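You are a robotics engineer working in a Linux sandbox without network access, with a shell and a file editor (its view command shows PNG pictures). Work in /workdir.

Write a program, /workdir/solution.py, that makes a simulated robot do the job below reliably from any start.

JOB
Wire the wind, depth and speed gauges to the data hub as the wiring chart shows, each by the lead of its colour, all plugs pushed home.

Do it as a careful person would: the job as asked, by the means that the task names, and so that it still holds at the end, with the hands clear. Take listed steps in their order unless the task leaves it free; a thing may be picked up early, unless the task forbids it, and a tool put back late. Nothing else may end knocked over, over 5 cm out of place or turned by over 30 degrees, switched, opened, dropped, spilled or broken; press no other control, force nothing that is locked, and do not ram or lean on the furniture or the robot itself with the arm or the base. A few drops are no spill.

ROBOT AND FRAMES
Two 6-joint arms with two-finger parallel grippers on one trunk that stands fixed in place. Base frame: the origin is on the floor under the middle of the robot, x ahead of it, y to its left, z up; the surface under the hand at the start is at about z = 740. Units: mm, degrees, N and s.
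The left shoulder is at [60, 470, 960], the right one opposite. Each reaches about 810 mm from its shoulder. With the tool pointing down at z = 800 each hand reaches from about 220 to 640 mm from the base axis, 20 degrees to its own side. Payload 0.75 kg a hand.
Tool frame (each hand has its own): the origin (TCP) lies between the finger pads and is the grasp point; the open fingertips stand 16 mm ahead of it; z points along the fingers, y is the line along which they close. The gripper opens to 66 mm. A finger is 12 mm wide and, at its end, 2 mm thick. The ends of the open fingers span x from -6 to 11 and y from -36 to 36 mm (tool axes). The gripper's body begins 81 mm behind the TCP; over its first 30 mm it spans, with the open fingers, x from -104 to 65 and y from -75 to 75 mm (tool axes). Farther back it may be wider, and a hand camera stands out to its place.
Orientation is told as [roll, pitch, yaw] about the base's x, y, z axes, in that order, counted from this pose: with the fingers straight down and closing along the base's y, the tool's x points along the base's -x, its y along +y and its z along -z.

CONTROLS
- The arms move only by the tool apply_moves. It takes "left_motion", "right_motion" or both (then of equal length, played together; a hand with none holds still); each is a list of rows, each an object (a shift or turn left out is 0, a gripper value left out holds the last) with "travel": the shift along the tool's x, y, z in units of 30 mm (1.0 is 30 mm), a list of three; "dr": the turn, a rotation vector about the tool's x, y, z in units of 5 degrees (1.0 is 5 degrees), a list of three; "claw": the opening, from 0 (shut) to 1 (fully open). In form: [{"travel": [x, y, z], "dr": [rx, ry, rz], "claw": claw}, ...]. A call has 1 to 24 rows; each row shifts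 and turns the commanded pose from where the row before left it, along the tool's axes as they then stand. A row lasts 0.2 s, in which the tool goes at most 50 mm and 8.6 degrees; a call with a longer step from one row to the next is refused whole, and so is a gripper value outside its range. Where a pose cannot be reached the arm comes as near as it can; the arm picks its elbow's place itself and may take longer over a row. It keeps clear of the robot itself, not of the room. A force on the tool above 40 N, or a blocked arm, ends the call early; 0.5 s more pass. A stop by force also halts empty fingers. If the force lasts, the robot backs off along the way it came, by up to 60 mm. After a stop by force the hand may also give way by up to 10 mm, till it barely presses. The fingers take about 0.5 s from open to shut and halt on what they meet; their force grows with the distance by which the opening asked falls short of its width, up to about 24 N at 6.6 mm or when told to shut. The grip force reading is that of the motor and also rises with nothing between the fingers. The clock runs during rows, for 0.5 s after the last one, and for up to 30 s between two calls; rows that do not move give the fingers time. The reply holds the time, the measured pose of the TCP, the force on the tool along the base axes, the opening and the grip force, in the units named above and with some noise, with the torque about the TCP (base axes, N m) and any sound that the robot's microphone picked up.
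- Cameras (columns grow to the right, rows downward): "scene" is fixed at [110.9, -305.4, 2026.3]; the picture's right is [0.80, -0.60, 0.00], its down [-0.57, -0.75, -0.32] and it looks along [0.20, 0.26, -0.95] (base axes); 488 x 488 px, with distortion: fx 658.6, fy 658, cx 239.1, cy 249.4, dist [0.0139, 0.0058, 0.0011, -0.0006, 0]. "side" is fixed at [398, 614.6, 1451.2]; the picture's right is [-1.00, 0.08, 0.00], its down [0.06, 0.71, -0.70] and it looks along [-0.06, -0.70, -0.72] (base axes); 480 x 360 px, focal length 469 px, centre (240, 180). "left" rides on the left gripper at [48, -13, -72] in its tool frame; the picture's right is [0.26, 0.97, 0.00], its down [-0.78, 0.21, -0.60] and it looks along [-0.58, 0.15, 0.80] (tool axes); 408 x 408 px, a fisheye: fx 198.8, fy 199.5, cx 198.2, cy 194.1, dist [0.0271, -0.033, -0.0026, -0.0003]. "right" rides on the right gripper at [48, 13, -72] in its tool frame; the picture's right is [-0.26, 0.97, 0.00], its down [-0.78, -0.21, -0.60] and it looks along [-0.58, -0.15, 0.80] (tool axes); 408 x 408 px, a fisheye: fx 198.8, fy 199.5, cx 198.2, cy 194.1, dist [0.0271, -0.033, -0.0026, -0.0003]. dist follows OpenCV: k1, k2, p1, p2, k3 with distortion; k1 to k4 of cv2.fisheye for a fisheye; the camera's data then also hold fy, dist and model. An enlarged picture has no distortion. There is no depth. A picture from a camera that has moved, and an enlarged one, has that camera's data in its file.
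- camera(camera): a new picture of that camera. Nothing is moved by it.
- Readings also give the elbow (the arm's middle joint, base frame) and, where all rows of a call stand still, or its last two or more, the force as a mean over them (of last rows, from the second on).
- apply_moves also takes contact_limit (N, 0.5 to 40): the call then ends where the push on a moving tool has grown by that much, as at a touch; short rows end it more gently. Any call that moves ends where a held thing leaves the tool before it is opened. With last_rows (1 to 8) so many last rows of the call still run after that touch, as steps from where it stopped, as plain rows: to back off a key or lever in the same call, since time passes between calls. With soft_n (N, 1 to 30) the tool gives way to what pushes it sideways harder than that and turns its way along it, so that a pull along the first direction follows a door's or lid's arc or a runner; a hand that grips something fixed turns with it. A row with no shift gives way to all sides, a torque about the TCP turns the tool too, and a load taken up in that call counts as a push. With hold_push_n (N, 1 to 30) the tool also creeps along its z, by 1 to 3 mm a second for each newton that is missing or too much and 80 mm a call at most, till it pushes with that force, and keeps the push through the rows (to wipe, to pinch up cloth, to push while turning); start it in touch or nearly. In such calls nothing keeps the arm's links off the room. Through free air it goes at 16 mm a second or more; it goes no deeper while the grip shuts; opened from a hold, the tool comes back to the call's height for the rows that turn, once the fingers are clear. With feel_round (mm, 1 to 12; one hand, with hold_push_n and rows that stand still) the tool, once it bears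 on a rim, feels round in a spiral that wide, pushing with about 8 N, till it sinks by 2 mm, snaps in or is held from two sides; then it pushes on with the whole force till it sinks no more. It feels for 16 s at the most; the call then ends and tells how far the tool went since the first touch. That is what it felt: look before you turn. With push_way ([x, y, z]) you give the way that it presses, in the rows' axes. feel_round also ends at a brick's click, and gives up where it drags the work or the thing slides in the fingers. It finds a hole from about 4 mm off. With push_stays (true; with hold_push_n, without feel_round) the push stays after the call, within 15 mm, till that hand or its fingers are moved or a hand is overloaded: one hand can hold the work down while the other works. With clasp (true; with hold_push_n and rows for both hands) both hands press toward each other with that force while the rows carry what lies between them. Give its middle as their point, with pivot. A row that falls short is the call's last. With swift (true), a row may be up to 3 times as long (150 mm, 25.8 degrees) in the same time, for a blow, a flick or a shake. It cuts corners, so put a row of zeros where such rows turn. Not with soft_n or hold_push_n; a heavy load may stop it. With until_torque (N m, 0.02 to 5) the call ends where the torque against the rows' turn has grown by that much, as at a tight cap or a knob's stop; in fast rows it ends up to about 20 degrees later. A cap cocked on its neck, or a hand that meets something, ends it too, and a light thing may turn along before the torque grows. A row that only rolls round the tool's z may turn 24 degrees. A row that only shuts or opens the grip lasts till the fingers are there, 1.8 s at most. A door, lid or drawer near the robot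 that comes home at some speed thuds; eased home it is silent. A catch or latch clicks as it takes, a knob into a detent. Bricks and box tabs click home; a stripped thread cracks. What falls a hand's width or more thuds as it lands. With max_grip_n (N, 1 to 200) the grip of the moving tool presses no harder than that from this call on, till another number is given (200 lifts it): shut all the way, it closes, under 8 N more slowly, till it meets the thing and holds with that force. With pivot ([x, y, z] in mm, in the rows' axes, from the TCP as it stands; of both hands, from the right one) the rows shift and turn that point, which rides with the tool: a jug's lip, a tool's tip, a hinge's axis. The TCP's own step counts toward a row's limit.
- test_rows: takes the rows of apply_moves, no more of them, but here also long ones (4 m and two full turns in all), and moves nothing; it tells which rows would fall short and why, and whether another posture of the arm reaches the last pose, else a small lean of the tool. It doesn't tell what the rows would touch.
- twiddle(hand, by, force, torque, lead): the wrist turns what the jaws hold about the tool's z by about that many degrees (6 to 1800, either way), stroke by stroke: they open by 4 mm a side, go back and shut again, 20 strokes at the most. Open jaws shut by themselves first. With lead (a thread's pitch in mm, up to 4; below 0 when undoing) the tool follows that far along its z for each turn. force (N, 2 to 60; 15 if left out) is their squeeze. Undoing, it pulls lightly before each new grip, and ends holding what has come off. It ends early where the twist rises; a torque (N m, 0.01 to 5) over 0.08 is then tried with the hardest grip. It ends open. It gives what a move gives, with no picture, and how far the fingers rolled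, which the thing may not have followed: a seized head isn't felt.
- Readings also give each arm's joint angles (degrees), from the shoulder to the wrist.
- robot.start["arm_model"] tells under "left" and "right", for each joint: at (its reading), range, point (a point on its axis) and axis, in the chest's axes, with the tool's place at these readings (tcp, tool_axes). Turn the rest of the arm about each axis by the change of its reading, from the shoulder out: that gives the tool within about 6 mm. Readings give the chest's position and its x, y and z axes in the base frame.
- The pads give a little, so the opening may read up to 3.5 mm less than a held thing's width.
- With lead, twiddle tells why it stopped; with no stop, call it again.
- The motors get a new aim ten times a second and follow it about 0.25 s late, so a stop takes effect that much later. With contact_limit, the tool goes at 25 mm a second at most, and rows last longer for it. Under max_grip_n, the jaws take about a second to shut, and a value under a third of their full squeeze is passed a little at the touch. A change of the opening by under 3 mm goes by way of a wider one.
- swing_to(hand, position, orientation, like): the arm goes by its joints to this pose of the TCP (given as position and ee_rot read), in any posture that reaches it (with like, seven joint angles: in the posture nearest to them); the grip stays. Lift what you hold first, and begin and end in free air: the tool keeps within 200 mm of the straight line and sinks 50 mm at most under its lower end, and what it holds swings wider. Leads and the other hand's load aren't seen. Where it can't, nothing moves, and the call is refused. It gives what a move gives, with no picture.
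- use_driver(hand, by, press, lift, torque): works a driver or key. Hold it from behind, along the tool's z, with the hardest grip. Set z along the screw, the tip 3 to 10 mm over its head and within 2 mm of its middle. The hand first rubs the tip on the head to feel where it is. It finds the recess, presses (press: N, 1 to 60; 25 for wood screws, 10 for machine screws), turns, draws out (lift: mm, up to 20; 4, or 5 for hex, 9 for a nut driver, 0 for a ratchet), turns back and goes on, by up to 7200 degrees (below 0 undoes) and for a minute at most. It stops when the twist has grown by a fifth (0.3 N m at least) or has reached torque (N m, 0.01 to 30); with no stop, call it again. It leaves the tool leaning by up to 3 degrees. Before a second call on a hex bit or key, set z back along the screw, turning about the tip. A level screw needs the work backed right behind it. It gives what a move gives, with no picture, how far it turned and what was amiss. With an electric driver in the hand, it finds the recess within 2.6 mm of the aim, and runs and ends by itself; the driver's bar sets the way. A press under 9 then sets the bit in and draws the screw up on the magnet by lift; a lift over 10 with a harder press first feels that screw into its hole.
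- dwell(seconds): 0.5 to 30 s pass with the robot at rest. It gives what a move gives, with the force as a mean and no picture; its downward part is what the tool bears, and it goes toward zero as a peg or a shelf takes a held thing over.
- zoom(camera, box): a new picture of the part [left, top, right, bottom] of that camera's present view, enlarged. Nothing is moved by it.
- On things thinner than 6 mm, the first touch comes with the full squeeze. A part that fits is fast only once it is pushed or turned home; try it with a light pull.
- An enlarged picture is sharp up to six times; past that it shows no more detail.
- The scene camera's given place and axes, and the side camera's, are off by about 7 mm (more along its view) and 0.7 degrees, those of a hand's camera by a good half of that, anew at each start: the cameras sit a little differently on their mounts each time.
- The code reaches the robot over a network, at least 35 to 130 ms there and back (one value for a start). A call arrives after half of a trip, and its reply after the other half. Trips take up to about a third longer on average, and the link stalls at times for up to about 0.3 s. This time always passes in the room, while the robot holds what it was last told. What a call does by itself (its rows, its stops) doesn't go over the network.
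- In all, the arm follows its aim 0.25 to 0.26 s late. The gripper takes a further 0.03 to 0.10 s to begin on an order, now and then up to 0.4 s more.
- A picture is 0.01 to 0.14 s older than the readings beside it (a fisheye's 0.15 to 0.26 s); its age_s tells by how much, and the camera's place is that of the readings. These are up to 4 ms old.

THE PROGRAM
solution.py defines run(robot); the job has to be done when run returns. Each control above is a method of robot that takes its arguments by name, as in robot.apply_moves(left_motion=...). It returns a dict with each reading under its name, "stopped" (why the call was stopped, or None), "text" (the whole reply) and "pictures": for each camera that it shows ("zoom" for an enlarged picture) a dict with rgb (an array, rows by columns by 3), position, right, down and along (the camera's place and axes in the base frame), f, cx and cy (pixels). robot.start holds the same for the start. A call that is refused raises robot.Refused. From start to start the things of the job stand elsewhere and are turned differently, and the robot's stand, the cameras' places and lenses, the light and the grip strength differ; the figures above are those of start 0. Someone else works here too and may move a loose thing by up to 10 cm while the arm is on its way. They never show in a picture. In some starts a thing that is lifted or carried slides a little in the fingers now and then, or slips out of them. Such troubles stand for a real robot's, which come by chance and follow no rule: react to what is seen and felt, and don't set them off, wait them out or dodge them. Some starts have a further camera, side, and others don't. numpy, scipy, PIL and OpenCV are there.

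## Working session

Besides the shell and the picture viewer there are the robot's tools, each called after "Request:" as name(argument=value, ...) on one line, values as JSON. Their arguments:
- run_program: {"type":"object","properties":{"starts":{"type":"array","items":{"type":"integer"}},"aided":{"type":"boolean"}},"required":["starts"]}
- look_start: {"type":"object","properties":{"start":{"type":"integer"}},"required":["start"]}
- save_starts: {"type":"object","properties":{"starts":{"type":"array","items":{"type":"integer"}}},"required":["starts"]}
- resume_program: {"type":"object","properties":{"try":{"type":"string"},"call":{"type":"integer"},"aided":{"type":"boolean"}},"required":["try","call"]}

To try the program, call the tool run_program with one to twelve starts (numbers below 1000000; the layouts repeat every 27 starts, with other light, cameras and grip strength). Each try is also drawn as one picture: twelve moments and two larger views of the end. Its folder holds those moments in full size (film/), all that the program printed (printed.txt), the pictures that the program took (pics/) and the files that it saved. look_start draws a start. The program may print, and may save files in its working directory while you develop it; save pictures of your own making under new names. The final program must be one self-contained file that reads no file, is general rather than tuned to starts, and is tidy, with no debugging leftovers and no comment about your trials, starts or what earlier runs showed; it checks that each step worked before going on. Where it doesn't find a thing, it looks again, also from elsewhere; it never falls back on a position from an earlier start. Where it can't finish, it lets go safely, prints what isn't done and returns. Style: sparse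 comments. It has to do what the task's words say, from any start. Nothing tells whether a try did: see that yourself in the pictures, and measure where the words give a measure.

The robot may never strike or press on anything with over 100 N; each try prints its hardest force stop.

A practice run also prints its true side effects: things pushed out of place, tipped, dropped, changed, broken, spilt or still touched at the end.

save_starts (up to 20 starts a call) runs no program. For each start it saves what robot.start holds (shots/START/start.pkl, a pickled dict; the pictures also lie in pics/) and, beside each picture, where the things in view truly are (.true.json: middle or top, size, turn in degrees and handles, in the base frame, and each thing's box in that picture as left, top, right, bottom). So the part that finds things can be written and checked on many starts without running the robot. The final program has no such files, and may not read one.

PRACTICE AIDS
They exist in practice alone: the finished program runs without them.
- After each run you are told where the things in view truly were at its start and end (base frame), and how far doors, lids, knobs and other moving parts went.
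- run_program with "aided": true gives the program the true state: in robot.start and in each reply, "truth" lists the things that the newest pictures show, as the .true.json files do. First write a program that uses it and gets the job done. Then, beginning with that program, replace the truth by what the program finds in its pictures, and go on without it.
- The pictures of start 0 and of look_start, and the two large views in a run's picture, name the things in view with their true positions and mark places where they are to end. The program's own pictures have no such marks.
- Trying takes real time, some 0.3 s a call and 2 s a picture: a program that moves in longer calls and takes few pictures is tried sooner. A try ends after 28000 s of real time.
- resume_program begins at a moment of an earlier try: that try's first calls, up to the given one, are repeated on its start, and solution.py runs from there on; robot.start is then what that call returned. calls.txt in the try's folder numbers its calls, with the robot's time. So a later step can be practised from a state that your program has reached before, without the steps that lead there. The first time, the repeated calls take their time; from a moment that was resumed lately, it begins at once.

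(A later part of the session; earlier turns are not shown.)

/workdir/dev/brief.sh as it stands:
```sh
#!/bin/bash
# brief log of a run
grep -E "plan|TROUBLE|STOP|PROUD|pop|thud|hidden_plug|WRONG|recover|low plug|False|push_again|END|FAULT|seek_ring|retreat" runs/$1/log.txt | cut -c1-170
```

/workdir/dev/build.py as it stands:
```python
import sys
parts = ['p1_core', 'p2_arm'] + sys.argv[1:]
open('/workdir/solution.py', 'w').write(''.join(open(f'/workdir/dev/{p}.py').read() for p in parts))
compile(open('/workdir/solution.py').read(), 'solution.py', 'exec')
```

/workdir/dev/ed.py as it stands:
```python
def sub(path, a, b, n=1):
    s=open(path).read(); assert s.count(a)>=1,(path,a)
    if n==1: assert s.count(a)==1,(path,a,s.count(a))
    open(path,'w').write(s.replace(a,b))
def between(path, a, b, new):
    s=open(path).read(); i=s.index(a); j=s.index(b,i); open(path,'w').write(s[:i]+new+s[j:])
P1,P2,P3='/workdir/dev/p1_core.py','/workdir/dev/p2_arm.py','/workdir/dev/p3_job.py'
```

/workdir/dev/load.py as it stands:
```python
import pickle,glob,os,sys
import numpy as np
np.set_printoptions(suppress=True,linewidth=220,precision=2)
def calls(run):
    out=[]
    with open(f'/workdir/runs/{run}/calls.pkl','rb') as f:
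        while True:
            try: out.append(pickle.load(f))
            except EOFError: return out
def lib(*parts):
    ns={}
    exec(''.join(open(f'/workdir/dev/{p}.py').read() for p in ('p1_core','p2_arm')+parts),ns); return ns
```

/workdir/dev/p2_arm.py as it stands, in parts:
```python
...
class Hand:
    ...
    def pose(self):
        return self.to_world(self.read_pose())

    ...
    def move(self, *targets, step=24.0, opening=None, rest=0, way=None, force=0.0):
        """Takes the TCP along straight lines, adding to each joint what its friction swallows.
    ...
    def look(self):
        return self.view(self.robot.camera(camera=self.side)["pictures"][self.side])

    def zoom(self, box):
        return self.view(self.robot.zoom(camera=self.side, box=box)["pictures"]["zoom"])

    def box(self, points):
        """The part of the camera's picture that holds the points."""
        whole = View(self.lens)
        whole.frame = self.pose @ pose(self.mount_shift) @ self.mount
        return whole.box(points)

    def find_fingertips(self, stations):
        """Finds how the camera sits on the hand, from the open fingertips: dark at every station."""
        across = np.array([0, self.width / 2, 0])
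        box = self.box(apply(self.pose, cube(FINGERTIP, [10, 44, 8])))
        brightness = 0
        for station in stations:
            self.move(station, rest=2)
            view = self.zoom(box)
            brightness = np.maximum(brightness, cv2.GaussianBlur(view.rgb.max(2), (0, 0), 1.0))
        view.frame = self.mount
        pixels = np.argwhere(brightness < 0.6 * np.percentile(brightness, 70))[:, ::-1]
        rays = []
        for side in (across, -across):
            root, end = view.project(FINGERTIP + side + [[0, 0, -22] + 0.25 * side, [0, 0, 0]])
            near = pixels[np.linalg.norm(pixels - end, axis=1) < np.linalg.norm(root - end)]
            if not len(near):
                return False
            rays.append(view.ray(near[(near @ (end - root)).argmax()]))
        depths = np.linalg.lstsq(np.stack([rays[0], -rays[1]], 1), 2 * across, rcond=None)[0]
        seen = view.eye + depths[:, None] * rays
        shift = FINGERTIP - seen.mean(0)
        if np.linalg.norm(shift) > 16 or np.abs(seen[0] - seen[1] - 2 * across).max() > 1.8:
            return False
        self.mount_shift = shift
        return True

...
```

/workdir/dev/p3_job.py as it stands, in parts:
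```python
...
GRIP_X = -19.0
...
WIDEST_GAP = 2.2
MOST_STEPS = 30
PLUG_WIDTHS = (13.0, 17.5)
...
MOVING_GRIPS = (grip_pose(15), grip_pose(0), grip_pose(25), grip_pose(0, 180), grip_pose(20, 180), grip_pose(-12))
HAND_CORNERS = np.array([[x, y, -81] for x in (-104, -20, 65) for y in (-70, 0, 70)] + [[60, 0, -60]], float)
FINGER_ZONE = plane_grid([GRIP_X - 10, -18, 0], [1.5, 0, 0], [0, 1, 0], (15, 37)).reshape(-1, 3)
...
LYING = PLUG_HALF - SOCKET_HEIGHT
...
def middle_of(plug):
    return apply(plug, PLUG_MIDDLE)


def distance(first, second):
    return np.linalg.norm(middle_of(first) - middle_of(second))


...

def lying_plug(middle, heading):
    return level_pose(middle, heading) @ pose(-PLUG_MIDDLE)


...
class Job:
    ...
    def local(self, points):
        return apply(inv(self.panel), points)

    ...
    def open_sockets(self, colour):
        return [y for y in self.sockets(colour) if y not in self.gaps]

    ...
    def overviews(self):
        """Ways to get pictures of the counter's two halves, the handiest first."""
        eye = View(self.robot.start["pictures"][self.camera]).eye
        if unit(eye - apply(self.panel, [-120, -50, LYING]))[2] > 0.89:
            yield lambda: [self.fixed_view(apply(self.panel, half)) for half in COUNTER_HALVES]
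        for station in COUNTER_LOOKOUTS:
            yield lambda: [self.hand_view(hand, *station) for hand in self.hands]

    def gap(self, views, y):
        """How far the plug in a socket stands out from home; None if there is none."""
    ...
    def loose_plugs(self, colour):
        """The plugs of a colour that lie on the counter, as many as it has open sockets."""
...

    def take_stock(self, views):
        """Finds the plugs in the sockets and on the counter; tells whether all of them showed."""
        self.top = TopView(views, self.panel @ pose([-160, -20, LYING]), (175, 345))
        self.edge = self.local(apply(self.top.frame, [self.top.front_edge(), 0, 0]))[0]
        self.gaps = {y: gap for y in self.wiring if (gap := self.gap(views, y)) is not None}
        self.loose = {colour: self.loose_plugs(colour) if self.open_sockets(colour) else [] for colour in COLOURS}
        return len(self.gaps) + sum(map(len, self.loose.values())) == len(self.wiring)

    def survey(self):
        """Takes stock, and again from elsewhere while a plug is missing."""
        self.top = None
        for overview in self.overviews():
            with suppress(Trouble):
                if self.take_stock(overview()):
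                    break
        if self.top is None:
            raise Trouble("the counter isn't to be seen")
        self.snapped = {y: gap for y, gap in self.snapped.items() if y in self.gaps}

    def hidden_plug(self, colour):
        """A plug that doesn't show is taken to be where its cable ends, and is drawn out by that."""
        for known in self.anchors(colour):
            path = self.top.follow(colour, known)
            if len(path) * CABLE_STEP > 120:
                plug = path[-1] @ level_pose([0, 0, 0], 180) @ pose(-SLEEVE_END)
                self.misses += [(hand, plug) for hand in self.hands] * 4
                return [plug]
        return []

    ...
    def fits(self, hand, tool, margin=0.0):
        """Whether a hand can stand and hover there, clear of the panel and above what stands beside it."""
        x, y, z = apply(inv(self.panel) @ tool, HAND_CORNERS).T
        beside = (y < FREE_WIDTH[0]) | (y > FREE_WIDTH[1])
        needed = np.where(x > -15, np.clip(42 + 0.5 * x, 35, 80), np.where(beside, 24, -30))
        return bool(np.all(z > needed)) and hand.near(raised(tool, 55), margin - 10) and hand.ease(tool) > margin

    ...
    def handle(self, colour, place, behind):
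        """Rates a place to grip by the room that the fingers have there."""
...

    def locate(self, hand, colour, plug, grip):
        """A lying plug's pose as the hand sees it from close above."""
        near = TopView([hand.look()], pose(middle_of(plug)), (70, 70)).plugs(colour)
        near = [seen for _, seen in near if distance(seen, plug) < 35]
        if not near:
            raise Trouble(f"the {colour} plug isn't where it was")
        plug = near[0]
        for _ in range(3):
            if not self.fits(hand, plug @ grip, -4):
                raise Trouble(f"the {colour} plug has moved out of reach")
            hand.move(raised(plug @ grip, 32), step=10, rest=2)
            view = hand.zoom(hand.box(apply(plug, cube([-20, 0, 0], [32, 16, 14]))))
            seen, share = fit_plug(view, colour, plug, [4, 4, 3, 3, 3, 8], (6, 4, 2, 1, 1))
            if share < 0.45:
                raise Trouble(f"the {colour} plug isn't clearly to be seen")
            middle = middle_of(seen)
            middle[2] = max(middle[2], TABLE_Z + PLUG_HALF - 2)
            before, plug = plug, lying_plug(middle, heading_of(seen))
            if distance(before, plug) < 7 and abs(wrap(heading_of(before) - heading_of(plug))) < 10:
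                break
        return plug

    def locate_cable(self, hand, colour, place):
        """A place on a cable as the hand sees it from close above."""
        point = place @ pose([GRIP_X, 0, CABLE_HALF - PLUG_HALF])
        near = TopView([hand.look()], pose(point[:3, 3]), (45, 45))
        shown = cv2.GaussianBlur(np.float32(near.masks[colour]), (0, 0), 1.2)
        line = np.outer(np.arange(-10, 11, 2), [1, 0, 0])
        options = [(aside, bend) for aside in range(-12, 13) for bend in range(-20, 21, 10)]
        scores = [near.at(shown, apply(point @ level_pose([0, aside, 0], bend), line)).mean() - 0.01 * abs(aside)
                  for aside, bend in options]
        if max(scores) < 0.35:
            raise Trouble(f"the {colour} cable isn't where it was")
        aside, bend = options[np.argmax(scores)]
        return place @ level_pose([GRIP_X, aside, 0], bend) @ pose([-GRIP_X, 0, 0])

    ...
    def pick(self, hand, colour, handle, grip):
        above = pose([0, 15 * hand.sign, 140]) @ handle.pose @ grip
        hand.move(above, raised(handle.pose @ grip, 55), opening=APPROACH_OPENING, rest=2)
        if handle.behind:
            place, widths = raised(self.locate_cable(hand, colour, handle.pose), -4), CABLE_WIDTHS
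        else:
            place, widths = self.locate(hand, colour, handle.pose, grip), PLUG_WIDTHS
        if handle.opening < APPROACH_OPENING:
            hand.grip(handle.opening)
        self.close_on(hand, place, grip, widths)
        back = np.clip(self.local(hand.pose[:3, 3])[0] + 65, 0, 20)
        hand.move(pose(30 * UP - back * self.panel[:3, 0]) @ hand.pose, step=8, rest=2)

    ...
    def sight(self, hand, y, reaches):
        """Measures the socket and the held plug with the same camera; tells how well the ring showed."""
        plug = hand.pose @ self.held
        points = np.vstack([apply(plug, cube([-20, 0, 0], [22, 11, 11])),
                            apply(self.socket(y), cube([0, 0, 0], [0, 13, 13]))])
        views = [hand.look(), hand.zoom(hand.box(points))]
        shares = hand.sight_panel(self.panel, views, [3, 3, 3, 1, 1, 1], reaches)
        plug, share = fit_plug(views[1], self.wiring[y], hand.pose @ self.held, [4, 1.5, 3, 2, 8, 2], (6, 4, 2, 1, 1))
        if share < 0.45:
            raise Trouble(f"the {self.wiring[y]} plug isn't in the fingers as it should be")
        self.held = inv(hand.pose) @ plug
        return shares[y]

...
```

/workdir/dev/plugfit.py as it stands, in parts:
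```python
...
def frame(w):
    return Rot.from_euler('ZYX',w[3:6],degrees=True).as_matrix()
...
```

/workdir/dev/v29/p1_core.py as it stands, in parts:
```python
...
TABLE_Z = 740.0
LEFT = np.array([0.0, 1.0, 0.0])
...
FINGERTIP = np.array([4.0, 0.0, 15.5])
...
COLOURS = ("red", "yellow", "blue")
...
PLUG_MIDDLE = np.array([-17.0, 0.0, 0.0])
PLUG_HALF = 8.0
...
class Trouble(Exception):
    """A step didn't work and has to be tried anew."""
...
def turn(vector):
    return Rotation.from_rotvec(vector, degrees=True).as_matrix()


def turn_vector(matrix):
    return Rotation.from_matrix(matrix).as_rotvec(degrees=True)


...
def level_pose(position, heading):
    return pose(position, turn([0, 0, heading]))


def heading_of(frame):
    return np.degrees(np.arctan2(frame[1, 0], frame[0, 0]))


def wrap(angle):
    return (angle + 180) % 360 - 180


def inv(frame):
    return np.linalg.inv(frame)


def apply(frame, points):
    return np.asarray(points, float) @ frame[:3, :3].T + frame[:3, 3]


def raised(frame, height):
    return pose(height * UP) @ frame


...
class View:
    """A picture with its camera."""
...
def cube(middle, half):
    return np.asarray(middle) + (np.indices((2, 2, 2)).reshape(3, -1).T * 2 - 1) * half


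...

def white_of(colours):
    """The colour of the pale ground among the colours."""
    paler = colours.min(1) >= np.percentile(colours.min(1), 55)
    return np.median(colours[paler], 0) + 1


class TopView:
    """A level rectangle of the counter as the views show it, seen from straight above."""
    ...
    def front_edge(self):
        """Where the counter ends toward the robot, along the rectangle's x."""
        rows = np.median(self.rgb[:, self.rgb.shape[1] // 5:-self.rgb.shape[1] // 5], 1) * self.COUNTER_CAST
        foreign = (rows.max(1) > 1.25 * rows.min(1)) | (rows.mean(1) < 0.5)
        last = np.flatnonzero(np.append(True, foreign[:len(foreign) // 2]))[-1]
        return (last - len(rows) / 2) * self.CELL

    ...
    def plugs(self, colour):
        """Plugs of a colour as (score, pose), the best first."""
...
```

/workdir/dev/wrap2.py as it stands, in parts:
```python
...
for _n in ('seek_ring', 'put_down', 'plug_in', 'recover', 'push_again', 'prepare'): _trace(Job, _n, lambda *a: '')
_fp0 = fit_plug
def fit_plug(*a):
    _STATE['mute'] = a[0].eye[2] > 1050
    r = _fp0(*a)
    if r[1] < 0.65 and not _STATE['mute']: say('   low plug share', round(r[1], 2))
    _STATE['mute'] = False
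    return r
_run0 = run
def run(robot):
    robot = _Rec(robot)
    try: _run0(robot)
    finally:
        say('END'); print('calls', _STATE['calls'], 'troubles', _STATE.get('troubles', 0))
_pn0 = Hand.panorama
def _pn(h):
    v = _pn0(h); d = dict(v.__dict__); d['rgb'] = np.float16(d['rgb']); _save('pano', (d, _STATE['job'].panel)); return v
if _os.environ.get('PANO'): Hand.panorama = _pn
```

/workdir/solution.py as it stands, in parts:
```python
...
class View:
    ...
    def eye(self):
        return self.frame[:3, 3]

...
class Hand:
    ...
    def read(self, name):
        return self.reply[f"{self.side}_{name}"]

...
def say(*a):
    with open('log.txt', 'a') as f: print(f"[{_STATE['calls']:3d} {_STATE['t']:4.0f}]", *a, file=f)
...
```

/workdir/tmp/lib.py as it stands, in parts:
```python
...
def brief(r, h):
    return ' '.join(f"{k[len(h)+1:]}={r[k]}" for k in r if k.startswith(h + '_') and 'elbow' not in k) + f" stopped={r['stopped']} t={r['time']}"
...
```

```bash
cd /workdir && cat dev/ed.py && mkdir -p dev/v31 && cp dev/p[123]_*.py dev/v31/ && python3 - <<'E'
import sys; sys.path.insert(0,'dev')
from ed import *
sub(P1,'''def wrap(angle):''','''def dip_of(frame):
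    return -np.degrees(np.arcsin(frame[2, 0]))


def wrap(angle):''')
sub(P1,'''def white_of(colours):''','''def fit_askew_plug(view, colour, frame, spread, twists):
    """Like fit_plug, for a plug that may be rolled, tipped and turned by one of the twists; the roll is left out."""
    reaches, pivot = (6, 4, 2, 1, 1), frame @ pose(PLUG_MIDDLE)
    plug, share = fit_plug(view, colour, frame, spread, reaches)
    needed = share + 0.12
    for twist in twists:
        if needed < 1:
            start = pivot @ pose(rotation=Rotation.from_euler("xyz", twist, degrees=True).as_matrix()) @ pose(-PLUG_MIDDLE)
            other, other_share = fit_plug(view, colour, start, np.maximum(spread, [0, 0, 0, 8, 6, 0]), reaches)
            if other_share > needed:
                plug, share, needed = other, other_share, other_share + 0.02
    roll = np.degrees(np.arctan2(plug[:3, 2] @ frame[:3, 1], plug[:3, 1] @ frame[:3, 1]))
    return plug @ pose(rotation=turn([roll, 0, 0])), share


def white_of(colours):''')
sub(P2,'''box = self.box(apply(self.pose, cube(FINGERTIP, [10, 44, 8])))''','''box = self.box(apply(self.pose, cube(FINGERTIP, [12, 58, 8])))''')
sub(P2,'''near = pixels[np.linalg.norm(pixels - end, axis=1) < np.linalg.norm(root - end)]''','''near = pixels[np.linalg.norm(pixels - end, axis=1) < 1.5 * np.linalg.norm(root - end)]''')
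sub(P2,'''np.linalg.norm(shift) > 16''','''np.linalg.norm(shift) > 30''')
sub(P3,'''MOST_STEPS = 30''','''MOST_STEPS = 45''')
sub(P3,'''HAND_CORNERS =''','''HELD_TWISTS = tuple(product((0, -25, 25, 45), (0, 15, -15), (0,)))
LYING_TWISTS = tuple(product((0, -25, 25, 45), (0, 15, 30), (0, -18, 18)))
HAND_CORNERS =''')
sub(P3,'''def lying_plug(middle, heading):
    return level_pose(middle, heading) @ pose(-PLUG_MIDDLE)''','''def lying_plug(middle, heading, dip=0.0):
    return level_pose(middle, heading) @ pose(rotation=turn(dip * LEFT)) @ pose(-PLUG_MIDDLE)''')
between(P3,'''    def take_stock(self, views):''','''    def hidden_plug(self, colour):''','''    def take_stock(self, views):
        """Finds the plugs in the sockets and on the counter; tells how many are missing."""
        self.top = TopView(views, self.panel @ pose([-160, -20, LYING]), (175, 345))
        self.edge = self.local(apply(self.top.frame, [self.top.front_edge(), 0, 0]))[0]
        self.gaps = {y: gap for y in self.wiring if (gap := self.gap(views, y)) is not None}
        self.loose = {colour: self.loose_plugs(colour) if self.open_sockets(colour) else [] for colour in COLOURS}
        return len(self.wiring) - len(self.gaps) - sum(map(len, self.loose.values()))

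    def survey(self):
        """Takes stock, and again from elsewhere while a plug is missing."""
        looks = []
        for overview in self.overviews():
            with suppress(Trouble):
                views = overview()
                looks.append((self.take_stock(views), views))
                if not looks[-1][0]:
                    break
        else:
            if not looks:
                raise Trouble("the counter isn't to be seen")
            self.take_stock(min(looks, key=lambda look: look[0])[1])
        self.snapped = {y: gap for y, gap in self.snapped.items() if y in self.gaps}

''')
between(P3,'''    def locate(self, hand, colour, plug, grip):''','''    def locate_cable(self, hand, colour, place):''','''    def adapted(self, hand, plug, grip):
        """The grip for a plug that may be tipped: it follows the plug as far as the hand has room."""
        pivot = pose([GRIP_X, 0, 0])
        grips = [pivot @ pose(rotation=turn(-share * dip_of(plug) * LEFT)) @ inv(pivot) @ grip for share in (0, 0.5, 1)]
        return next((grip for grip in grips if self.fits(hand, plug @ grip, -4)), grips[-1])

    def locate(self, hand, colour, plug, grip):
        """A lying plug's pose as the hand sees it from close above."""
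        near = TopView([hand.look()], pose(middle_of(plug)), (70, 70)).plugs(colour)
        near = [seen for _, seen in near if distance(seen, plug) < 35]
        if not near:
            raise Trouble(f"the {colour} plug isn't where it was")
        plug = near[0]
        for _ in range(3):
            tool = plug @ self.adapted(hand, plug, grip)
            if not self.fits(hand, tool, -4):
                raise Trouble(f"the {colour} plug has moved out of reach")
            hand.move(raised(tool, 32), step=10, rest=2)
            view = hand.zoom(hand.box(apply(plug, cube([-20, 0, 0], [32, 16, 14]))))
            seen, share = fit_askew_plug(view, colour, plug, [4, 4, 3, 3, 3, 8], LYING_TWISTS)
            if share < 0.45:
                raise Trouble(f"the {colour} plug isn't clearly to be seen")
            middle = np.maximum(middle_of(seen), [-np.inf, -np.inf, TABLE_Z + PLUG_HALF - 2])
            before, plug = plug, lying_plug(middle, heading_of(seen), dip_of(seen) if abs(dip_of(seen)) > 8 else 0)
            if distance(before, plug) < 7 and np.linalg.norm(turn_vector((inv(before) @ plug)[:3, :3])) < 10:
                break
        return plug

''')
sub(P3,'''            place, widths = self.locate(hand, colour, handle.pose, grip), PLUG_WIDTHS
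''','''            place, widths = self.locate(hand, colour, handle.pose, grip), PLUG_WIDTHS
            grip = self.adapted(hand, place, grip)
''')
sub(P3,'''plug, share = fit_plug(views[1], self.wiring[y], hand.pose @ self.held, [4, 1.5, 3, 2, 8, 2], (6, 4, 2, 1, 1))''','''plug, share = fit_askew_plug(views[1], self.wiring[y], hand.pose @ self.held, [4, 1.5, 3, 2, 8, 2], HELD_TWISTS)''')
E
cat > tmp/tilt2.py <<'E'
import sys; sys.path.insert(0,'dev')
from load import *
import time
L=lib('p3_job'); globals().update(L)
for d,p in pickle.load(open('tmp/tilt.pkl','rb')):
    v=View.__new__(View); v.__dict__=d; t=time.time()
    s,share=fit_askew_plug(v,'yellow',p,[4,4,3,3,3,8],LYING_TWISTS)
    print(round(share,2),round(dip_of(s)),round(heading_of(s)),round(np.degrees(np.arcsin(s[2,1]))),middle_of(s),round(time.time()-t,1))
E
python3 tmp/tilt2.py; cat dev/replay.py
```

```text
def sub(path, a, b, n=1):
    s=open(path).read(); assert s.count(a)>=1,(path,a)
    if n==1: assert s.count(a)==1,(path,a,s.count(a))
    open(path,'w').write(s.replace(a,b))
def between(path, a, b, new):
    s=open(path).read(); i=s.index(a); j=s.index(b,i); open(path,'w').write(s[:i]+new+s[j:])
P1,P2,P3='/workdir/dev/p1_core.py','/workdir/dev/p2_arm.py','/workdir/dev/p3_job.py'
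1.0 18 -56 -1 [452.72 -77.96 752.8 ] 0.1
1.0 18 -56 -1 [452.39 -77.68 752.92] 0.1
1.0 20 -57 1 [454.48 -81.65 751.94] 0.1
1.0 20 -57 1 [454.61 -81.7  751.81] 0.1
0.96 15 -115 -1 [352.05  13.83 757.24] 1.0
0.98 14 -115 1 [352.19  13.79 757.46] 1.0
1.0 24 -76 -3 [345.94 -98.6  754.54] 0.7
1.0 24 -76 -3 [345.96 -98.6  754.72] 0.7
1.0 27 -77 -1 [ 348.34 -101.81  753.  ] 0.7
1.0 27 -77 -1 [ 348.25 -101.92  753.04] 0.7
1.0 -2 -82 0 [309.86 -19.51 749.58] 0.3
1.0 0 81 0 [426.94 102.81 746.95] 0.0
1.0 0 67 0 [364.62 122.89 746.89] 0.0
"""python3 dev/replay.py RUN : runs solution.py against the recorded replies of a run (in tmp/rp)."""
import sys,os,pickle,shutil
sys.path.insert(0,'/workdir/dev')
from load import calls
import numpy as np
run=sys.argv[1]; C=calls(run); n=run.split('start')[1]
def flat(kw):
    out=[]
    for k in sorted(kw):
        v=kw[k]
        if k.endswith('motion'): out+= [x for r in v for x in r.get('travel',[])+r.get('dr',[])]
        elif k=='box': out+=v
    return np.array(out,float)
class R:
    class Refused(Exception): pass
    def __init__(s):
        p=f'/workdir/runs/{run}/start.pkl'
        s.start=pickle.load(open(p if os.path.exists(p) else f'/workdir/shots/{n}/start.pkl','rb')); s.k=0
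    def __getattr__(s,name):
        def call(**kw):
            for k in range(s.k,len(C)):
                nm,k2,r=C[k]
                if nm==name and sorted(k2)==sorted(kw) and k2.get('camera')==kw.get('camera'):
                    a,b=flat(kw),flat(k2)
                    if a.shape==b.shape and (not len(a) or np.abs(a-b).max()<(3 if name=='zoom' else 0.1)):
                        s.k=k+1; return r
            print('replay ends at',s.k,name); sys.exit()
        return call
d=f'/workdir/tmp/rp/{run}'; shutil.rmtree(d,ignore_errors=True); os.makedirs(d); os.chdir(d)
ns={'__name__':'sol'}; exec(open('/workdir/solution.py').read(),ns); ns['run'](R())
```

```bash
cd /workdir && python3 - <<'E'
import sys; sys.path.insert(0,'dev')
from ed import *
W='/workdir/dev/wrap2.py'
between(W,'''_fp0 = fit_plug''','''_run0 = run''','''_fp0 = fit_plug
def fit_plug(*a):
    _STATE['mute'] = a[0].eye[2] > 1050 or bool(_STATE.get('first'))
    r = _fp0(*a)
    if _STATE.get('first') == 0: _STATE['first'] = r
    _STATE['mute'] = False
    return r
_fa0 = fit_askew_plug
def fit_askew_plug(view, colour, frame, spread, twists):
    _STATE['first'] = 0
    r = _fa0(view, colour, frame, spread, twists)
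    f, _STATE['first'] = _STATE['first'], None
    if r[1] != f[1]: say('   ASKEW', 'held' if twists is HELD_TWISTS else 'lying', round(f[1], 2), '->', round(r[1], 2), 'moved', apply(inv(f[0]), middle_of(r[0])) - PLUG_MIDDLE, 'turned', turn_vector((inv(f[0]) @ r[0])[:3, :3]))
    if r[1] < 0.65: say('   low plug share', round(r[1], 2))
    return r
''')
sub('/workdir/dev/brief.sh','low plug|','low plug|ASKEW|')
E
python3 dev/build.py p3_job wrap wrap2 faults && python3 -c "import ast;ast.parse(open('solution.py').read())"
```

```text
(no output)
```

Request:
run_program(starts=[0,8,9,20,207,126,162,248])

```text
start 0: the program ran to its end; ended at 636 s after 385 calls; force stops 1, the hardest at 40 N; side effects: none; picture: runs/032_start0/film.png
truly, at the start (base frame, mm): yellow lead middle [297.0, 165.0, 744.0]; yellow plug middle [406.0, 237.0, 748.0], turned -74.0 degrees; yellow plug middle [409.0, 141.0, 748.0], turned -77.0 degrees; red lead middle [295.0, 62.0, 744.0]; red plug middle [407.0, 59.0, 748.0], turned -118.0 degrees; red plug middle [386.0, -33.0, 748.0], turned -118.0 degrees; blue lead middle [332.0, -235.0, 743.0]; blue plug middle [412.0, -157.0, 748.0], turned -58.0 degrees; blue plug middle [462.0, -238.0, 748.0], turned -58.0 degrees; scrap tray middle [320.0, 335.0, 752.0], turned -90.0 degrees; new filter element middle [500.0, 328.0, 776.0], turned -90.0 degrees; red t-shirt middle [365.0, -409.0, 767.0], its own corners (two of the hem, then the upper outer ends) [[393.0, -422.0, 746.0], [404.0, -399.0, 746.0], [354.0, -317.0, 745.0], [458.0, -485.0, 745.0]], the middle of its top edge [351.0, -453.0, 745.0], 25% lying open; washing basket middle [488.0, -398.0, 765.0], turned -90.0 degrees; yellow t-shirt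 middle [593.0, -392.0, 778.0], its own corners (two of the hem, then the upper outer ends) [[610.0, -370.0, 745.0], [602.0, -421.0, 746.0], [630.0, -474.0, 745.0], [543.0, -344.0, 745.0]], the middle of its top edge [596.0, -421.0, 811.0], 18% lying open
truly, at the end (base frame, mm): yellow lead middle [403.0, 36.0, 753.0]; yellow plug middle [508.0, 107.0, 781.0], turned -89.0 degrees; yellow plug middle [382.0, -1.0, 749.0], turned -90.0 degrees; red lead middle [404.0, -89.0, 760.0]; red plug middle [507.0, -2.0, 781.0], turned -91.0 degrees; red plug middle [508.0, -184.0, 782.0], turned -92.0 degrees; blue lead middle [307.0, -231.0, 743.0]; blue plug middle [313.0, -98.0, 748.0], turned -18.0 degrees; blue plug middle [463.0, -238.0, 748.0], turned -65.0 degrees; tee bolt middle [419.0, 557.0, 807.0], turned -140.0 degrees; clogged filter element middle [305.0, 535.0, 776.0], turned -90.0 degrees; scrap tray middle [320.0, 335.0, 752.0], turned -90.0 degrees; new filter element middle [500.0, 328.0, 776.0], turned -90.0 degrees; filter lid middle [520.0, 662.0, 776.0], turned -90.0 degrees; feeder arm middle [309.0, 783.0, 773.0], turned -70.0 degrees; leaflet middle [714.0, 490.0, 873.0], turned -90.0 degrees
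Gave up: the right arm doesn't get out of the way.
Not done: the blue lead isn't home in its gauge.
Not done: the yellow lead isn't home in its gauge.
Not done: the blue lead isn't home in the hub.
calls 385 troubles 12

start 8: the program ran to its end; ended at 2285 s after 2043 calls; force stops 0; side effects: none; picture: runs/032_start8/film.png
truly, at the start (base frame, mm): yellow lead middle [347.0, 100.0, 743.0]; yellow plug middle [460.0, 148.0, 748.0], turned -90.0 degrees; yellow plug middle [460.0, 52.0, 748.0], turned -90.0 degrees; red lead middle [294.0, 60.0, 744.0]; red plug middle [411.0, 97.0, 748.0], turned -96.0 degrees; red plug middle [402.0, 1.0, 748.0], turned -95.0 degrees; blue lead middle [269.0, -269.0, 743.0]; blue plug middle [348.0, -174.0, 748.0], turned -63.0 degrees; blue plug middle [392.0, -259.0, 748.0], turned -63.0 degrees; scrap tray middle [320.0, 285.0, 752.0], turned -90.0 degrees; new filter element middle [500.0, 278.0, 776.0], turned -90.0 degrees; red t-shirt middle [365.0, -459.0, 767.0], its own corners (two of the hem, then the upper outer ends) [[393.0, -472.0, 746.0], [404.0, -449.0, 746.0], [354.0, -367.0, 745.0], [458.0, -535.0, 745.0]], the middle of its top edge [351.0, -503.0, 745.0], 25% lying open
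truly, at the end (base frame, mm): yellow lead middle [348.0, 99.0, 743.0]; yellow plug middle [460.0, 148.0, 748.0], turned -90.0 degrees; yellow plug middle [460.0, 52.0, 748.0], turned -85.0 degrees; red lead middle [326.0, -157.0, 743.0]; red plug middle [454.0, -72.0, 748.0], turned -69.0 degrees; red plug middle [415.0, -242.0, 748.0], turned -96.0 degrees; blue lead middle [205.0, -186.0, 738.0]; blue plug middle [287.0, -75.0, 748.0], turned -55.0 degrees; blue plug middle [331.0, -256.0, 748.0], turned -107.0 degrees; tee bolt middle [419.0, 507.0, 807.0], turned -140.0 degrees; clogged filter element middle [305.0, 485.0, 776.0], turned -90.0 degrees; red t-shirt middle [365.0, -459.0, 767.0], its own corners (two of the hem, then the upper outer ends) [[393.0, -472.0, 746.0], [404.0, -449.0, 746.0], [354.0, -367.0, 745.0], [458.0, -535.0, 745.0]], the middle of its top edge [351.0, -503.0, 745.0], 25% lying open; washing basket middle [488.0, -448.0, 765.0], turned -90.0 degrees; scrap tray middle [320.0, 285.0, 752.0], turned -90.0 degrees; filter lid middle [520.0, 612.0, 776.0], turned -90.0 degrees; new filter element middle [500.0, 278.0, 776.0], turned -90.0 degrees
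Not done: the blue lead isn't home in its gauge.
Not done: the yellow lead isn't home in its gauge.
Not done: the red lead isn't home in its gauge.
Not done: the yellow lead isn't home in the hub.
Not done: the blue lead isn't home in the hub.
Not done: the red lead isn't home in the hub.
calls 2043 troubles 84

start 9: the program ran to its end; ended at 540 s after 367 calls; force stops 0; side effects: none; picture: runs/032_start9/film.png
truly, at the start (base frame, mm): yellow lead middle [279.0, 244.0, 743.0]; yellow plug middle [402.0, 241.0, 748.0], turned -115.0 degrees; yellow plug middle [361.0, 153.0, 748.0], turned -115.0 degrees; red lead middle [320.0, -40.0, 743.0]; red plug middle [386.0, 64.0, 748.0], turned -55.0 degrees; red plug middle [441.0, -15.0, 748.0], turned -55.0 degrees; blue lead middle [310.0, -170.0, 743.0]; blue plug middle [392.0, -80.0, 748.0], turned -65.0 degrees; blue plug middle [434.0, -166.0, 748.0], turned -64.0 degrees; red t-shirt middle [365.0, -359.0, 767.0], its own corners (two of the hem, then the upper outer ends) [[393.0, -372.0, 746.0], [404.0, -349.0, 746.0], [354.0, -267.0, 745.0], [458.0, -435.0, 745.0]], the middle of its top edge [351.0, -403.0, 745.0], 26% lying open; washing basket middle [488.0, -348.0, 765.0], turned -90.0 degrees; scrap tray middle [320.0, 385.0, 752.0], turned -90.0 degrees; new filter element middle [500.0, 378.0, 776.0], turned -90.0 degrees; yellow t-shirt middle [593.0, -342.0, 778.0], its own corners (two of the hem, then the upper outer ends) [[610.0, -320.0, 745.0], [602.0, -371.0, 746.0], [630.0, -424.0, 745.0], [543.0, -294.0, 745.0]], the middle of its top edge [596.0, -371.0, 811.0], 18% lying open
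truly, at the end (base frame, mm): yellow lead middle [405.0, 60.0, 761.0]; yellow plug middle [508.0, 158.0, 782.0], turned -90.0 degrees; yellow plug middle [508.0, -35.0, 782.0], turned -89.0 degrees; red lead middle [404.0, -44.0, 761.0]; red plug middle [508.0, 47.0, 782.0], turned -90.0 degrees; red plug middle [508.0, -135.0, 782.0], turned -89.0 degrees; blue lead middle [400.0, 170.0, 760.0]; blue plug middle [508.0, 240.0, 782.0], turned -90.0 degrees; blue plug middle [508.0, 102.0, 782.0], turned -89.0 degrees; tee bolt middle [419.0, 607.0, 807.0], turned -140.0 degrees; clogged filter element middle [305.0, 585.0, 776.0], turned -90.0 degrees; red t-shirt middle [365.0, -359.0, 767.0], its own corners (two of the hem, then the upper outer ends) [[393.0, -372.0, 746.0], [404.0, -349.0, 746.0], [354.0, -267.0, 745.0], [458.0, -435.0, 745.0]], the middle of its top edge [351.0, -403.0, 745.0], 26% lying open; scrap tray middle [320.0, 385.0, 752.0], turned -90.0 degrees; new filter element middle [500.0, 378.0, 776.0], turned -90.0 degrees; washing basket middle [488.0, -348.0, 765.0], turned -90.0 degrees; yellow t-shirt middle [593.0, -342.0, 778.0], its own corners (two of the hem, then the upper outer ends) [[610.0, -320.0, 745.0], [602.0, -371.0, 746.0], [630.0, -424.0, 745.0], [543.0, -294.0, 745.0]], the middle of its top edge [596.0, -371.0, 811.0], 18% lying open
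calls 367 troubles 2

start 20: the program ran to its end; ended at 595 s after 386 calls; force stops 0; side effects: none; picture: runs/032_start20/film.png
truly, at the start (base frame, mm): yellow lead middle [307.0, 203.0, 743.0]; yellow plug middle [423.0, 240.0, 748.0], turned -91.0 degrees; yellow plug middle [418.0, 152.0, 748.0], turned -95.0 degrees; red lead middle [326.0, 80.0, 743.0]; red plug middle [451.0, 76.0, 748.0], turned -109.0 degrees; red plug middle [408.0, -9.0, 748.0], turned -115.0 degrees; blue lead middle [353.0, -138.0, 743.0]; blue plug middle [475.0, -155.0, 748.0], turned -121.0 degrees; blue plug middle [426.0, -238.0, 748.0], turned -121.0 degrees; new filter element middle [500.0, 328.0, 776.0], turned -90.0 degrees; scrap tray middle [320.0, 335.0, 752.0], turned -90.0 degrees; red t-shirt middle [365.0, -409.0, 767.0], its own corners (two of the hem, then the upper outer ends) [[393.0, -422.0, 746.0], [404.0, -399.0, 746.0], [354.0, -317.0, 745.0], [458.0, -485.0, 745.0]], the middle of its top edge [351.0, -453.0, 745.0], 25% lying open; washing basket middle [488.0, -398.0, 765.0], turned -90.0 degrees; tee bolt middle [419.0, 557.0, 807.0], turned -140.0 degrees; clogged filter element middle [305.0, 535.0, 776.0], turned -90.0 degrees; wiring chart middle [726.0, 0.0, 873.0], turned -90.0 degrees
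truly, at the end (base frame, mm): yellow lead middle [405.0, 10.0, 760.0]; yellow plug middle [507.0, 107.0, 782.0], turned -90.0 degrees; yellow plug middle [508.0, -85.0, 782.0], turned -90.0 degrees; red lead middle [404.0, -93.0, 760.0]; red plug middle [508.0, -3.0, 782.0], turned -90.0 degrees; red plug middle [508.0, -185.0, 782.0], turned -90.0 degrees; blue lead middle [399.0, 122.0, 760.0]; blue plug middle [507.0, 190.0, 782.0], turned -91.0 degrees; blue plug middle [508.0, 52.0, 782.0], turned -90.0 degrees; tee bolt middle [419.0, 557.0, 807.0], turned -140.0 degrees; clogged filter element middle [305.0, 535.0, 776.0], turned -90.0 degrees; red t-shirt middle [365.0, -409.0, 767.0], its own corners (two of the hem, then the upper outer ends) [[393.0, -422.0, 746.0], [404.0, -399.0, 746.0], [354.0, -317.0, 745.0], [458.0, -485.0, 745.0]], the middle of its top edge [351.0, -453.0, 745.0], 25% lying open; scrap tray middle [320.0, 335.0, 752.0], turned -90.0 degrees; washing basket middle [488.0, -398.0, 765.0], turned -90.0 degrees; new filter element middle [500.0, 328.0, 776.0], turned -90.0 degrees; filter lid middle [520.0, 662.0, 776.0], turned -90.0 degrees
calls 386 troubles 2

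start 207: the program ran to its end; ended at 788 s after 634 calls; force stops 0; side effects: none; picture: runs/032_start207/film.png
truly, at the start (base frame, mm): yellow lead middle [311.0, 229.0, 743.0]; yellow plug middle [442.0, 229.0, 748.0], turned -123.0 degrees; yellow plug middle [389.0, 149.0, 748.0], turned -123.0 degrees; red lead middle [306.0, -48.0, 743.0]; red plug middle [388.0, 43.0, 748.0], turned -65.0 degrees; red plug middle [429.0, -44.0, 748.0], turned -65.0 degrees; blue lead middle [299.0, -131.0, 745.0]; blue plug middle [416.0, -92.0, 748.0], turned -93.0 degrees; blue plug middle [408.0, -187.0, 748.0], turned -96.0 degrees; red t-shirt middle [365.0, -409.0, 767.0], its own corners (two of the hem, then the upper outer ends) [[393.0, -422.0, 746.0], [404.0, -399.0, 746.0], [354.0, -317.0, 745.0], [458.0, -484.0, 745.0]], the middle of its top edge [351.0, -452.0, 745.0], 25% lying open; scrap tray middle [320.0, 335.0, 752.0], turned -90.0 degrees; washing basket middle [488.0, -398.0, 765.0], turned -90.0 degrees; new filter element middle [500.0, 328.0, 776.0], turned -90.0 degrees; yellow t-shirt middle [593.0, -391.0, 778.0], its own corners (two of the hem, then the upper outer ends) [[610.0, -369.0, 745.0], [602.0, -421.0, 746.0], [630.0, -474.0, 745.0], [543.0, -344.0, 745.0]], the middle of its top edge [596.0, -421.0, 811.0], 18% lying open
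truly, at the end (base frame, mm): yellow lead middle [406.0, 1.0, 762.0]; yellow plug middle [507.0, 108.0, 783.0], turned -91.0 degrees; yellow plug middle [508.0, -85.0, 782.0], turned -90.0 degrees; red lead middle [403.0, -94.0, 759.0]; red plug middle [508.0, -2.0, 782.0], turned -90.0 degrees; red plug middle [508.0, -185.0, 781.0], turned -90.0 degrees; blue lead middle [378.0, 100.0, 753.0]; blue plug middle [464.0, 187.0, 748.0], turned -78.0 degrees; blue plug middle [508.0, 53.0, 782.0], turned -90.0 degrees; tee bolt middle [419.0, 558.0, 807.0], turned -140.0 degrees; clogged filter element middle [305.0, 535.0, 776.0], turned -90.0 degrees; red t-shirt middle [365.0, -409.0, 767.0], its own corners (two of the hem, then the upper outer ends) [[393.0, -422.0, 746.0], [404.0, -399.0, 746.0], [354.0, -317.0, 745.0], [458.0, -484.0, 745.0]], the middle of its top edge [351.0, -452.0, 745.0], 25% lying open; scrap tray middle [320.0, 335.0, 752.0], turned -90.0 degrees; washing basket middle [488.0, -398.0, 765.0], turned -90.0 degrees; new filter element middle [500.0, 328.0, 776.0], turned -90.0 degrees; filter lid middle [520.0, 662.0, 776.0], turned -90.0 degrees
Gave up: no hand can get at a loose plug.
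Not done: the blue lead isn't home in its gauge.
calls 634 troubles 4

start 126: the program ran to its end; ended at 1072 s after 918 calls; force stops 0; side effects: none; picture: runs/032_start126/film.png
truly, at the start (base frame, mm): yellow lead middle [311.0, 229.0, 743.0]; yellow plug middle [442.0, 229.0, 748.0], turned -123.0 degrees; yellow plug middle [389.0, 149.0, 748.0], turned -123.0 degrees; red lead middle [306.0, -49.0, 743.0]; red plug middle [388.0, 43.0, 748.0], turned -65.0 degrees; red plug middle [429.0, -44.0, 748.0], turned -65.0 degrees; blue lead middle [299.0, -131.0, 745.0]; blue plug middle [416.0, -92.0, 748.0], turned -93.0 degrees; blue plug middle [408.0, -188.0, 748.0], turned -96.0 degrees; scrap tray middle [320.0, 335.0, 752.0], turned -90.0 degrees; new filter element middle [500.0, 328.0, 776.0], turned -90.0 degrees; red t-shirt middle [365.0, -409.0, 767.0], its own corners (two of the hem, then the upper outer ends) [[393.0, -422.0, 746.0], [404.0, -399.0, 746.0], [354.0, -317.0, 745.0], [458.0, -485.0, 745.0]], the middle of its top edge [351.0, -453.0, 745.0], 25% lying open; washing basket middle [488.0, -398.0, 765.0], turned -90.0 degrees; wiring chart middle [719.0, 12.0, 873.0], turned -89.0 degrees
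truly, at the end (base frame, mm): yellow lead middle [406.0, -1.0, 761.0]; yellow plug middle [508.0, 107.0, 781.0], turned -89.0 degrees; yellow plug middle [508.0, -85.0, 782.0], turned -90.0 degrees; red lead middle [403.0, -93.0, 760.0]; red plug middle [508.0, -2.0, 782.0], turned -90.0 degrees; red plug middle [508.0, -185.0, 782.0], turned -90.0 degrees; blue lead middle [391.0, 114.0, 753.0]; blue plug middle [494.0, 190.0, 748.0], turned -83.0 degrees; blue plug middle [508.0, 53.0, 782.0], turned -91.0 degrees; tee bolt middle [419.0, 557.0, 807.0], turned -140.0 degrees; clogged filter element middle [305.0, 535.0, 776.0], turned -90.0 degrees; red t-shirt middle [365.0, -409.0, 767.0], its own corners (two of the hem, then the upper outer ends) [[393.0, -422.0, 746.0], [404.0, -399.0, 746.0], [354.0, -317.0, 745.0], [458.0, -485.0, 745.0]], the middle of its top edge [351.0, -453.0, 745.0], 25% lying open; scrap tray middle [320.0, 335.0, 752.0], turned -90.0 degrees; washing basket middle [488.0, -398.0, 765.0], turned -90.0 degrees; new filter element middle [500.0, 328.0, 776.0], turned -90.0 degrees; filter lid middle [520.0, 662.0, 776.0], turned -90.0 degrees
Gave up: no hand can get at a loose plug.
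Not done: the blue lead isn't home in its gauge.
calls 918 troubles 12

start 162: the program ran to its end; ended at 782 s after 600 calls; force stops 0; side effects: none; picture: runs/032_start162/film.png
truly, at the start (base frame, mm): yellow lead middle [297.0, 165.0, 744.0]; yellow plug middle [406.0, 237.0, 748.0], turned -74.0 degrees; yellow plug middle [409.0, 141.0, 748.0], turned -77.0 degrees; red lead middle [295.0, 62.0, 744.0]; red plug middle [407.0, 59.0, 748.0], turned -118.0 degrees; red plug middle [386.0, -33.0, 748.0], turned -118.0 degrees; blue lead middle [332.0, -235.0, 743.0]; blue plug middle [412.0, -157.0, 748.0], turned -58.0 degrees; blue plug middle [462.0, -238.0, 748.0], turned -58.0 degrees; scrap tray middle [320.0, 335.0, 752.0], turned -90.0 degrees; new filter element middle [500.0, 328.0, 776.0], turned -90.0 degrees; red t-shirt middle [365.0, -409.0, 767.0], its own corners (two of the hem, then the upper outer ends) [[393.0, -422.0, 746.0], [404.0, -399.0, 746.0], [354.0, -317.0, 745.0], [458.0, -485.0, 745.0]], the middle of its top edge [351.0, -453.0, 745.0], 25% lying open; washing basket middle [488.0, -398.0, 765.0], turned -90.0 degrees; yellow t-shirt middle [593.0, -392.0, 778.0], its own corners (two of the hem, then the upper outer ends) [[610.0, -370.0, 745.0], [602.0, -421.0, 746.0], [630.0, -474.0, 745.0], [543.0, -344.0, 745.0]], the middle of its top edge [596.0, -421.0, 811.0], 18% lying open; wiring chart middle [728.0, 18.0, 873.0], turned -88.0 degrees
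truly, at the end (base frame, mm): yellow lead middle [410.0, 2.0, 761.0]; yellow plug middle [508.0, 107.0, 782.0], turned -89.0 degrees; yellow plug middle [508.0, -85.0, 782.0], turned -90.0 degrees; red lead middle [413.0, -100.0, 758.0]; red plug middle [508.0, -3.0, 782.0], turned -90.0 degrees; red plug middle [508.0, -185.0, 782.0], turned -90.0 degrees; blue lead middle [402.0, 136.0, 761.0]; blue plug middle [508.0, 190.0, 782.0], turned -90.0 degrees; blue plug middle [508.0, 53.0, 782.0], turned -90.0 degrees; tee bolt middle [419.0, 557.0, 807.0], turned -140.0 degrees; clogged filter element middle [305.0, 535.0, 776.0], turned -90.0 degrees; red t-shirt middle [365.0, -410.0, 767.0], its own corners (two of the hem, then the upper outer ends) [[393.0, -424.0, 746.0], [403.0, -400.0, 746.0], [353.0, -318.0, 745.0], [458.0, -486.0, 745.0]], the middle of its top edge [351.0, -454.0, 745.0], 26% lying open; scrap tray middle [320.0, 335.0, 752.0], turned -90.0 degrees; washing basket middle [488.0, -399.0, 765.0], turned -90.0 degrees; new filter element middle [500.0, 328.0, 776.0], turned -90.0 degrees; filter lid middle [520.0, 662.0, 776.0], turned -90.0 degrees
calls 600 troubles 2

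start 248: the program ran to its end; ended at 893 s after 681 calls; force stops 0; side effects: none; picture: runs/032_start248/film.png
truly, at the start (base frame, mm): yellow lead middle [311.0, 181.0, 743.0]; yellow plug middle [430.0, 210.0, 748.0], turned -99.0 degrees; yellow plug middle [414.0, 115.0, 748.0], turned -99.0 degrees; red lead middle [349.0, -86.0, 743.0]; red plug middle [418.0, 16.0, 748.0], turned -58.0 degrees; red plug middle [470.0, -66.0, 748.0], turned -58.0 degrees; blue lead middle [282.0, -164.0, 744.0]; blue plug middle [380.0, -87.0, 748.0], turned -71.0 degrees; blue plug middle [402.0, -179.0, 748.0], turned -76.0 degrees; scrap tray middle [320.0, 335.0, 752.0], turned -90.0 degrees; red t-shirt middle [365.0, -409.0, 767.0], its own corners (two of the hem, then the upper outer ends) [[393.0, -422.0, 746.0], [404.0, -399.0, 746.0], [354.0, -317.0, 745.0], [458.0, -484.0, 745.0]], the middle of its top edge [351.0, -452.0, 745.0], 25% lying open; new filter element middle [500.0, 328.0, 776.0], turned -90.0 degrees; washing basket middle [488.0, -398.0, 765.0], turned -90.0 degrees; yellow t-shirt middle [593.0, -391.0, 778.0], its own corners (two of the hem, then the upper outer ends) [[610.0, -369.0, 745.0], [602.0, -421.0, 746.0], [630.0, -474.0, 745.0], [543.0, -344.0, 745.0]], the middle of its top edge [596.0, -421.0, 811.0], 18% lying open; wiring chart middle [717.0, -10.0, 873.0], turned -91.0 degrees
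truly, at the end (base frame, mm): yellow lead middle [428.0, 3.0, 799.0]; yellow plug middle [508.0, 107.0, 783.0], turned -89.0 degrees; yellow plug middle [509.0, -85.0, 782.0], turned -90.0 degrees; red lead middle [403.0, -92.0, 760.0]; red plug middle [508.0, -2.0, 782.0], turned -90.0 degrees; red plug middle [508.0, -185.0, 781.0], turned -90.0 degrees; blue lead middle [399.0, 123.0, 760.0]; blue plug middle [508.0, 190.0, 782.0], turned -90.0 degrees; blue plug middle [508.0, 53.0, 781.0], turned -90.0 degrees; tee bolt middle [419.0, 558.0, 807.0], turned -140.0 degrees; clogged filter element middle [305.0, 535.0, 776.0], turned -90.0 degrees; red t-shirt middle [365.0, -409.0, 767.0], its own corners (two of the hem, then the upper outer ends) [[393.0, -422.0, 746.0], [404.0, -399.0, 746.0], [354.0, -317.0, 745.0], [458.0, -484.0, 745.0]], the middle of its top edge [351.0, -452.0, 745.0], 25% lying open; scrap tray middle [320.0, 335.0, 752.0], turned -90.0 degrees; new filter element middle [500.0, 328.0, 776.0], turned -90.0 degrees; washing basket middle [488.0, -398.0, 765.0], turned -90.0 degrees; yellow t-shirt middle [593.0, -391.0, 778.0], its own corners (two of the hem, then the upper outer ends) [[610.0, -369.0, 745.0], [602.0, -421.0, 746.0], [630.0, -474.0, 745.0], [543.0, -344.0, 745.0]], the middle of its top edge [596.0, -421.0, 811.0], 18% lying open
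calls 681 troubles 2
```

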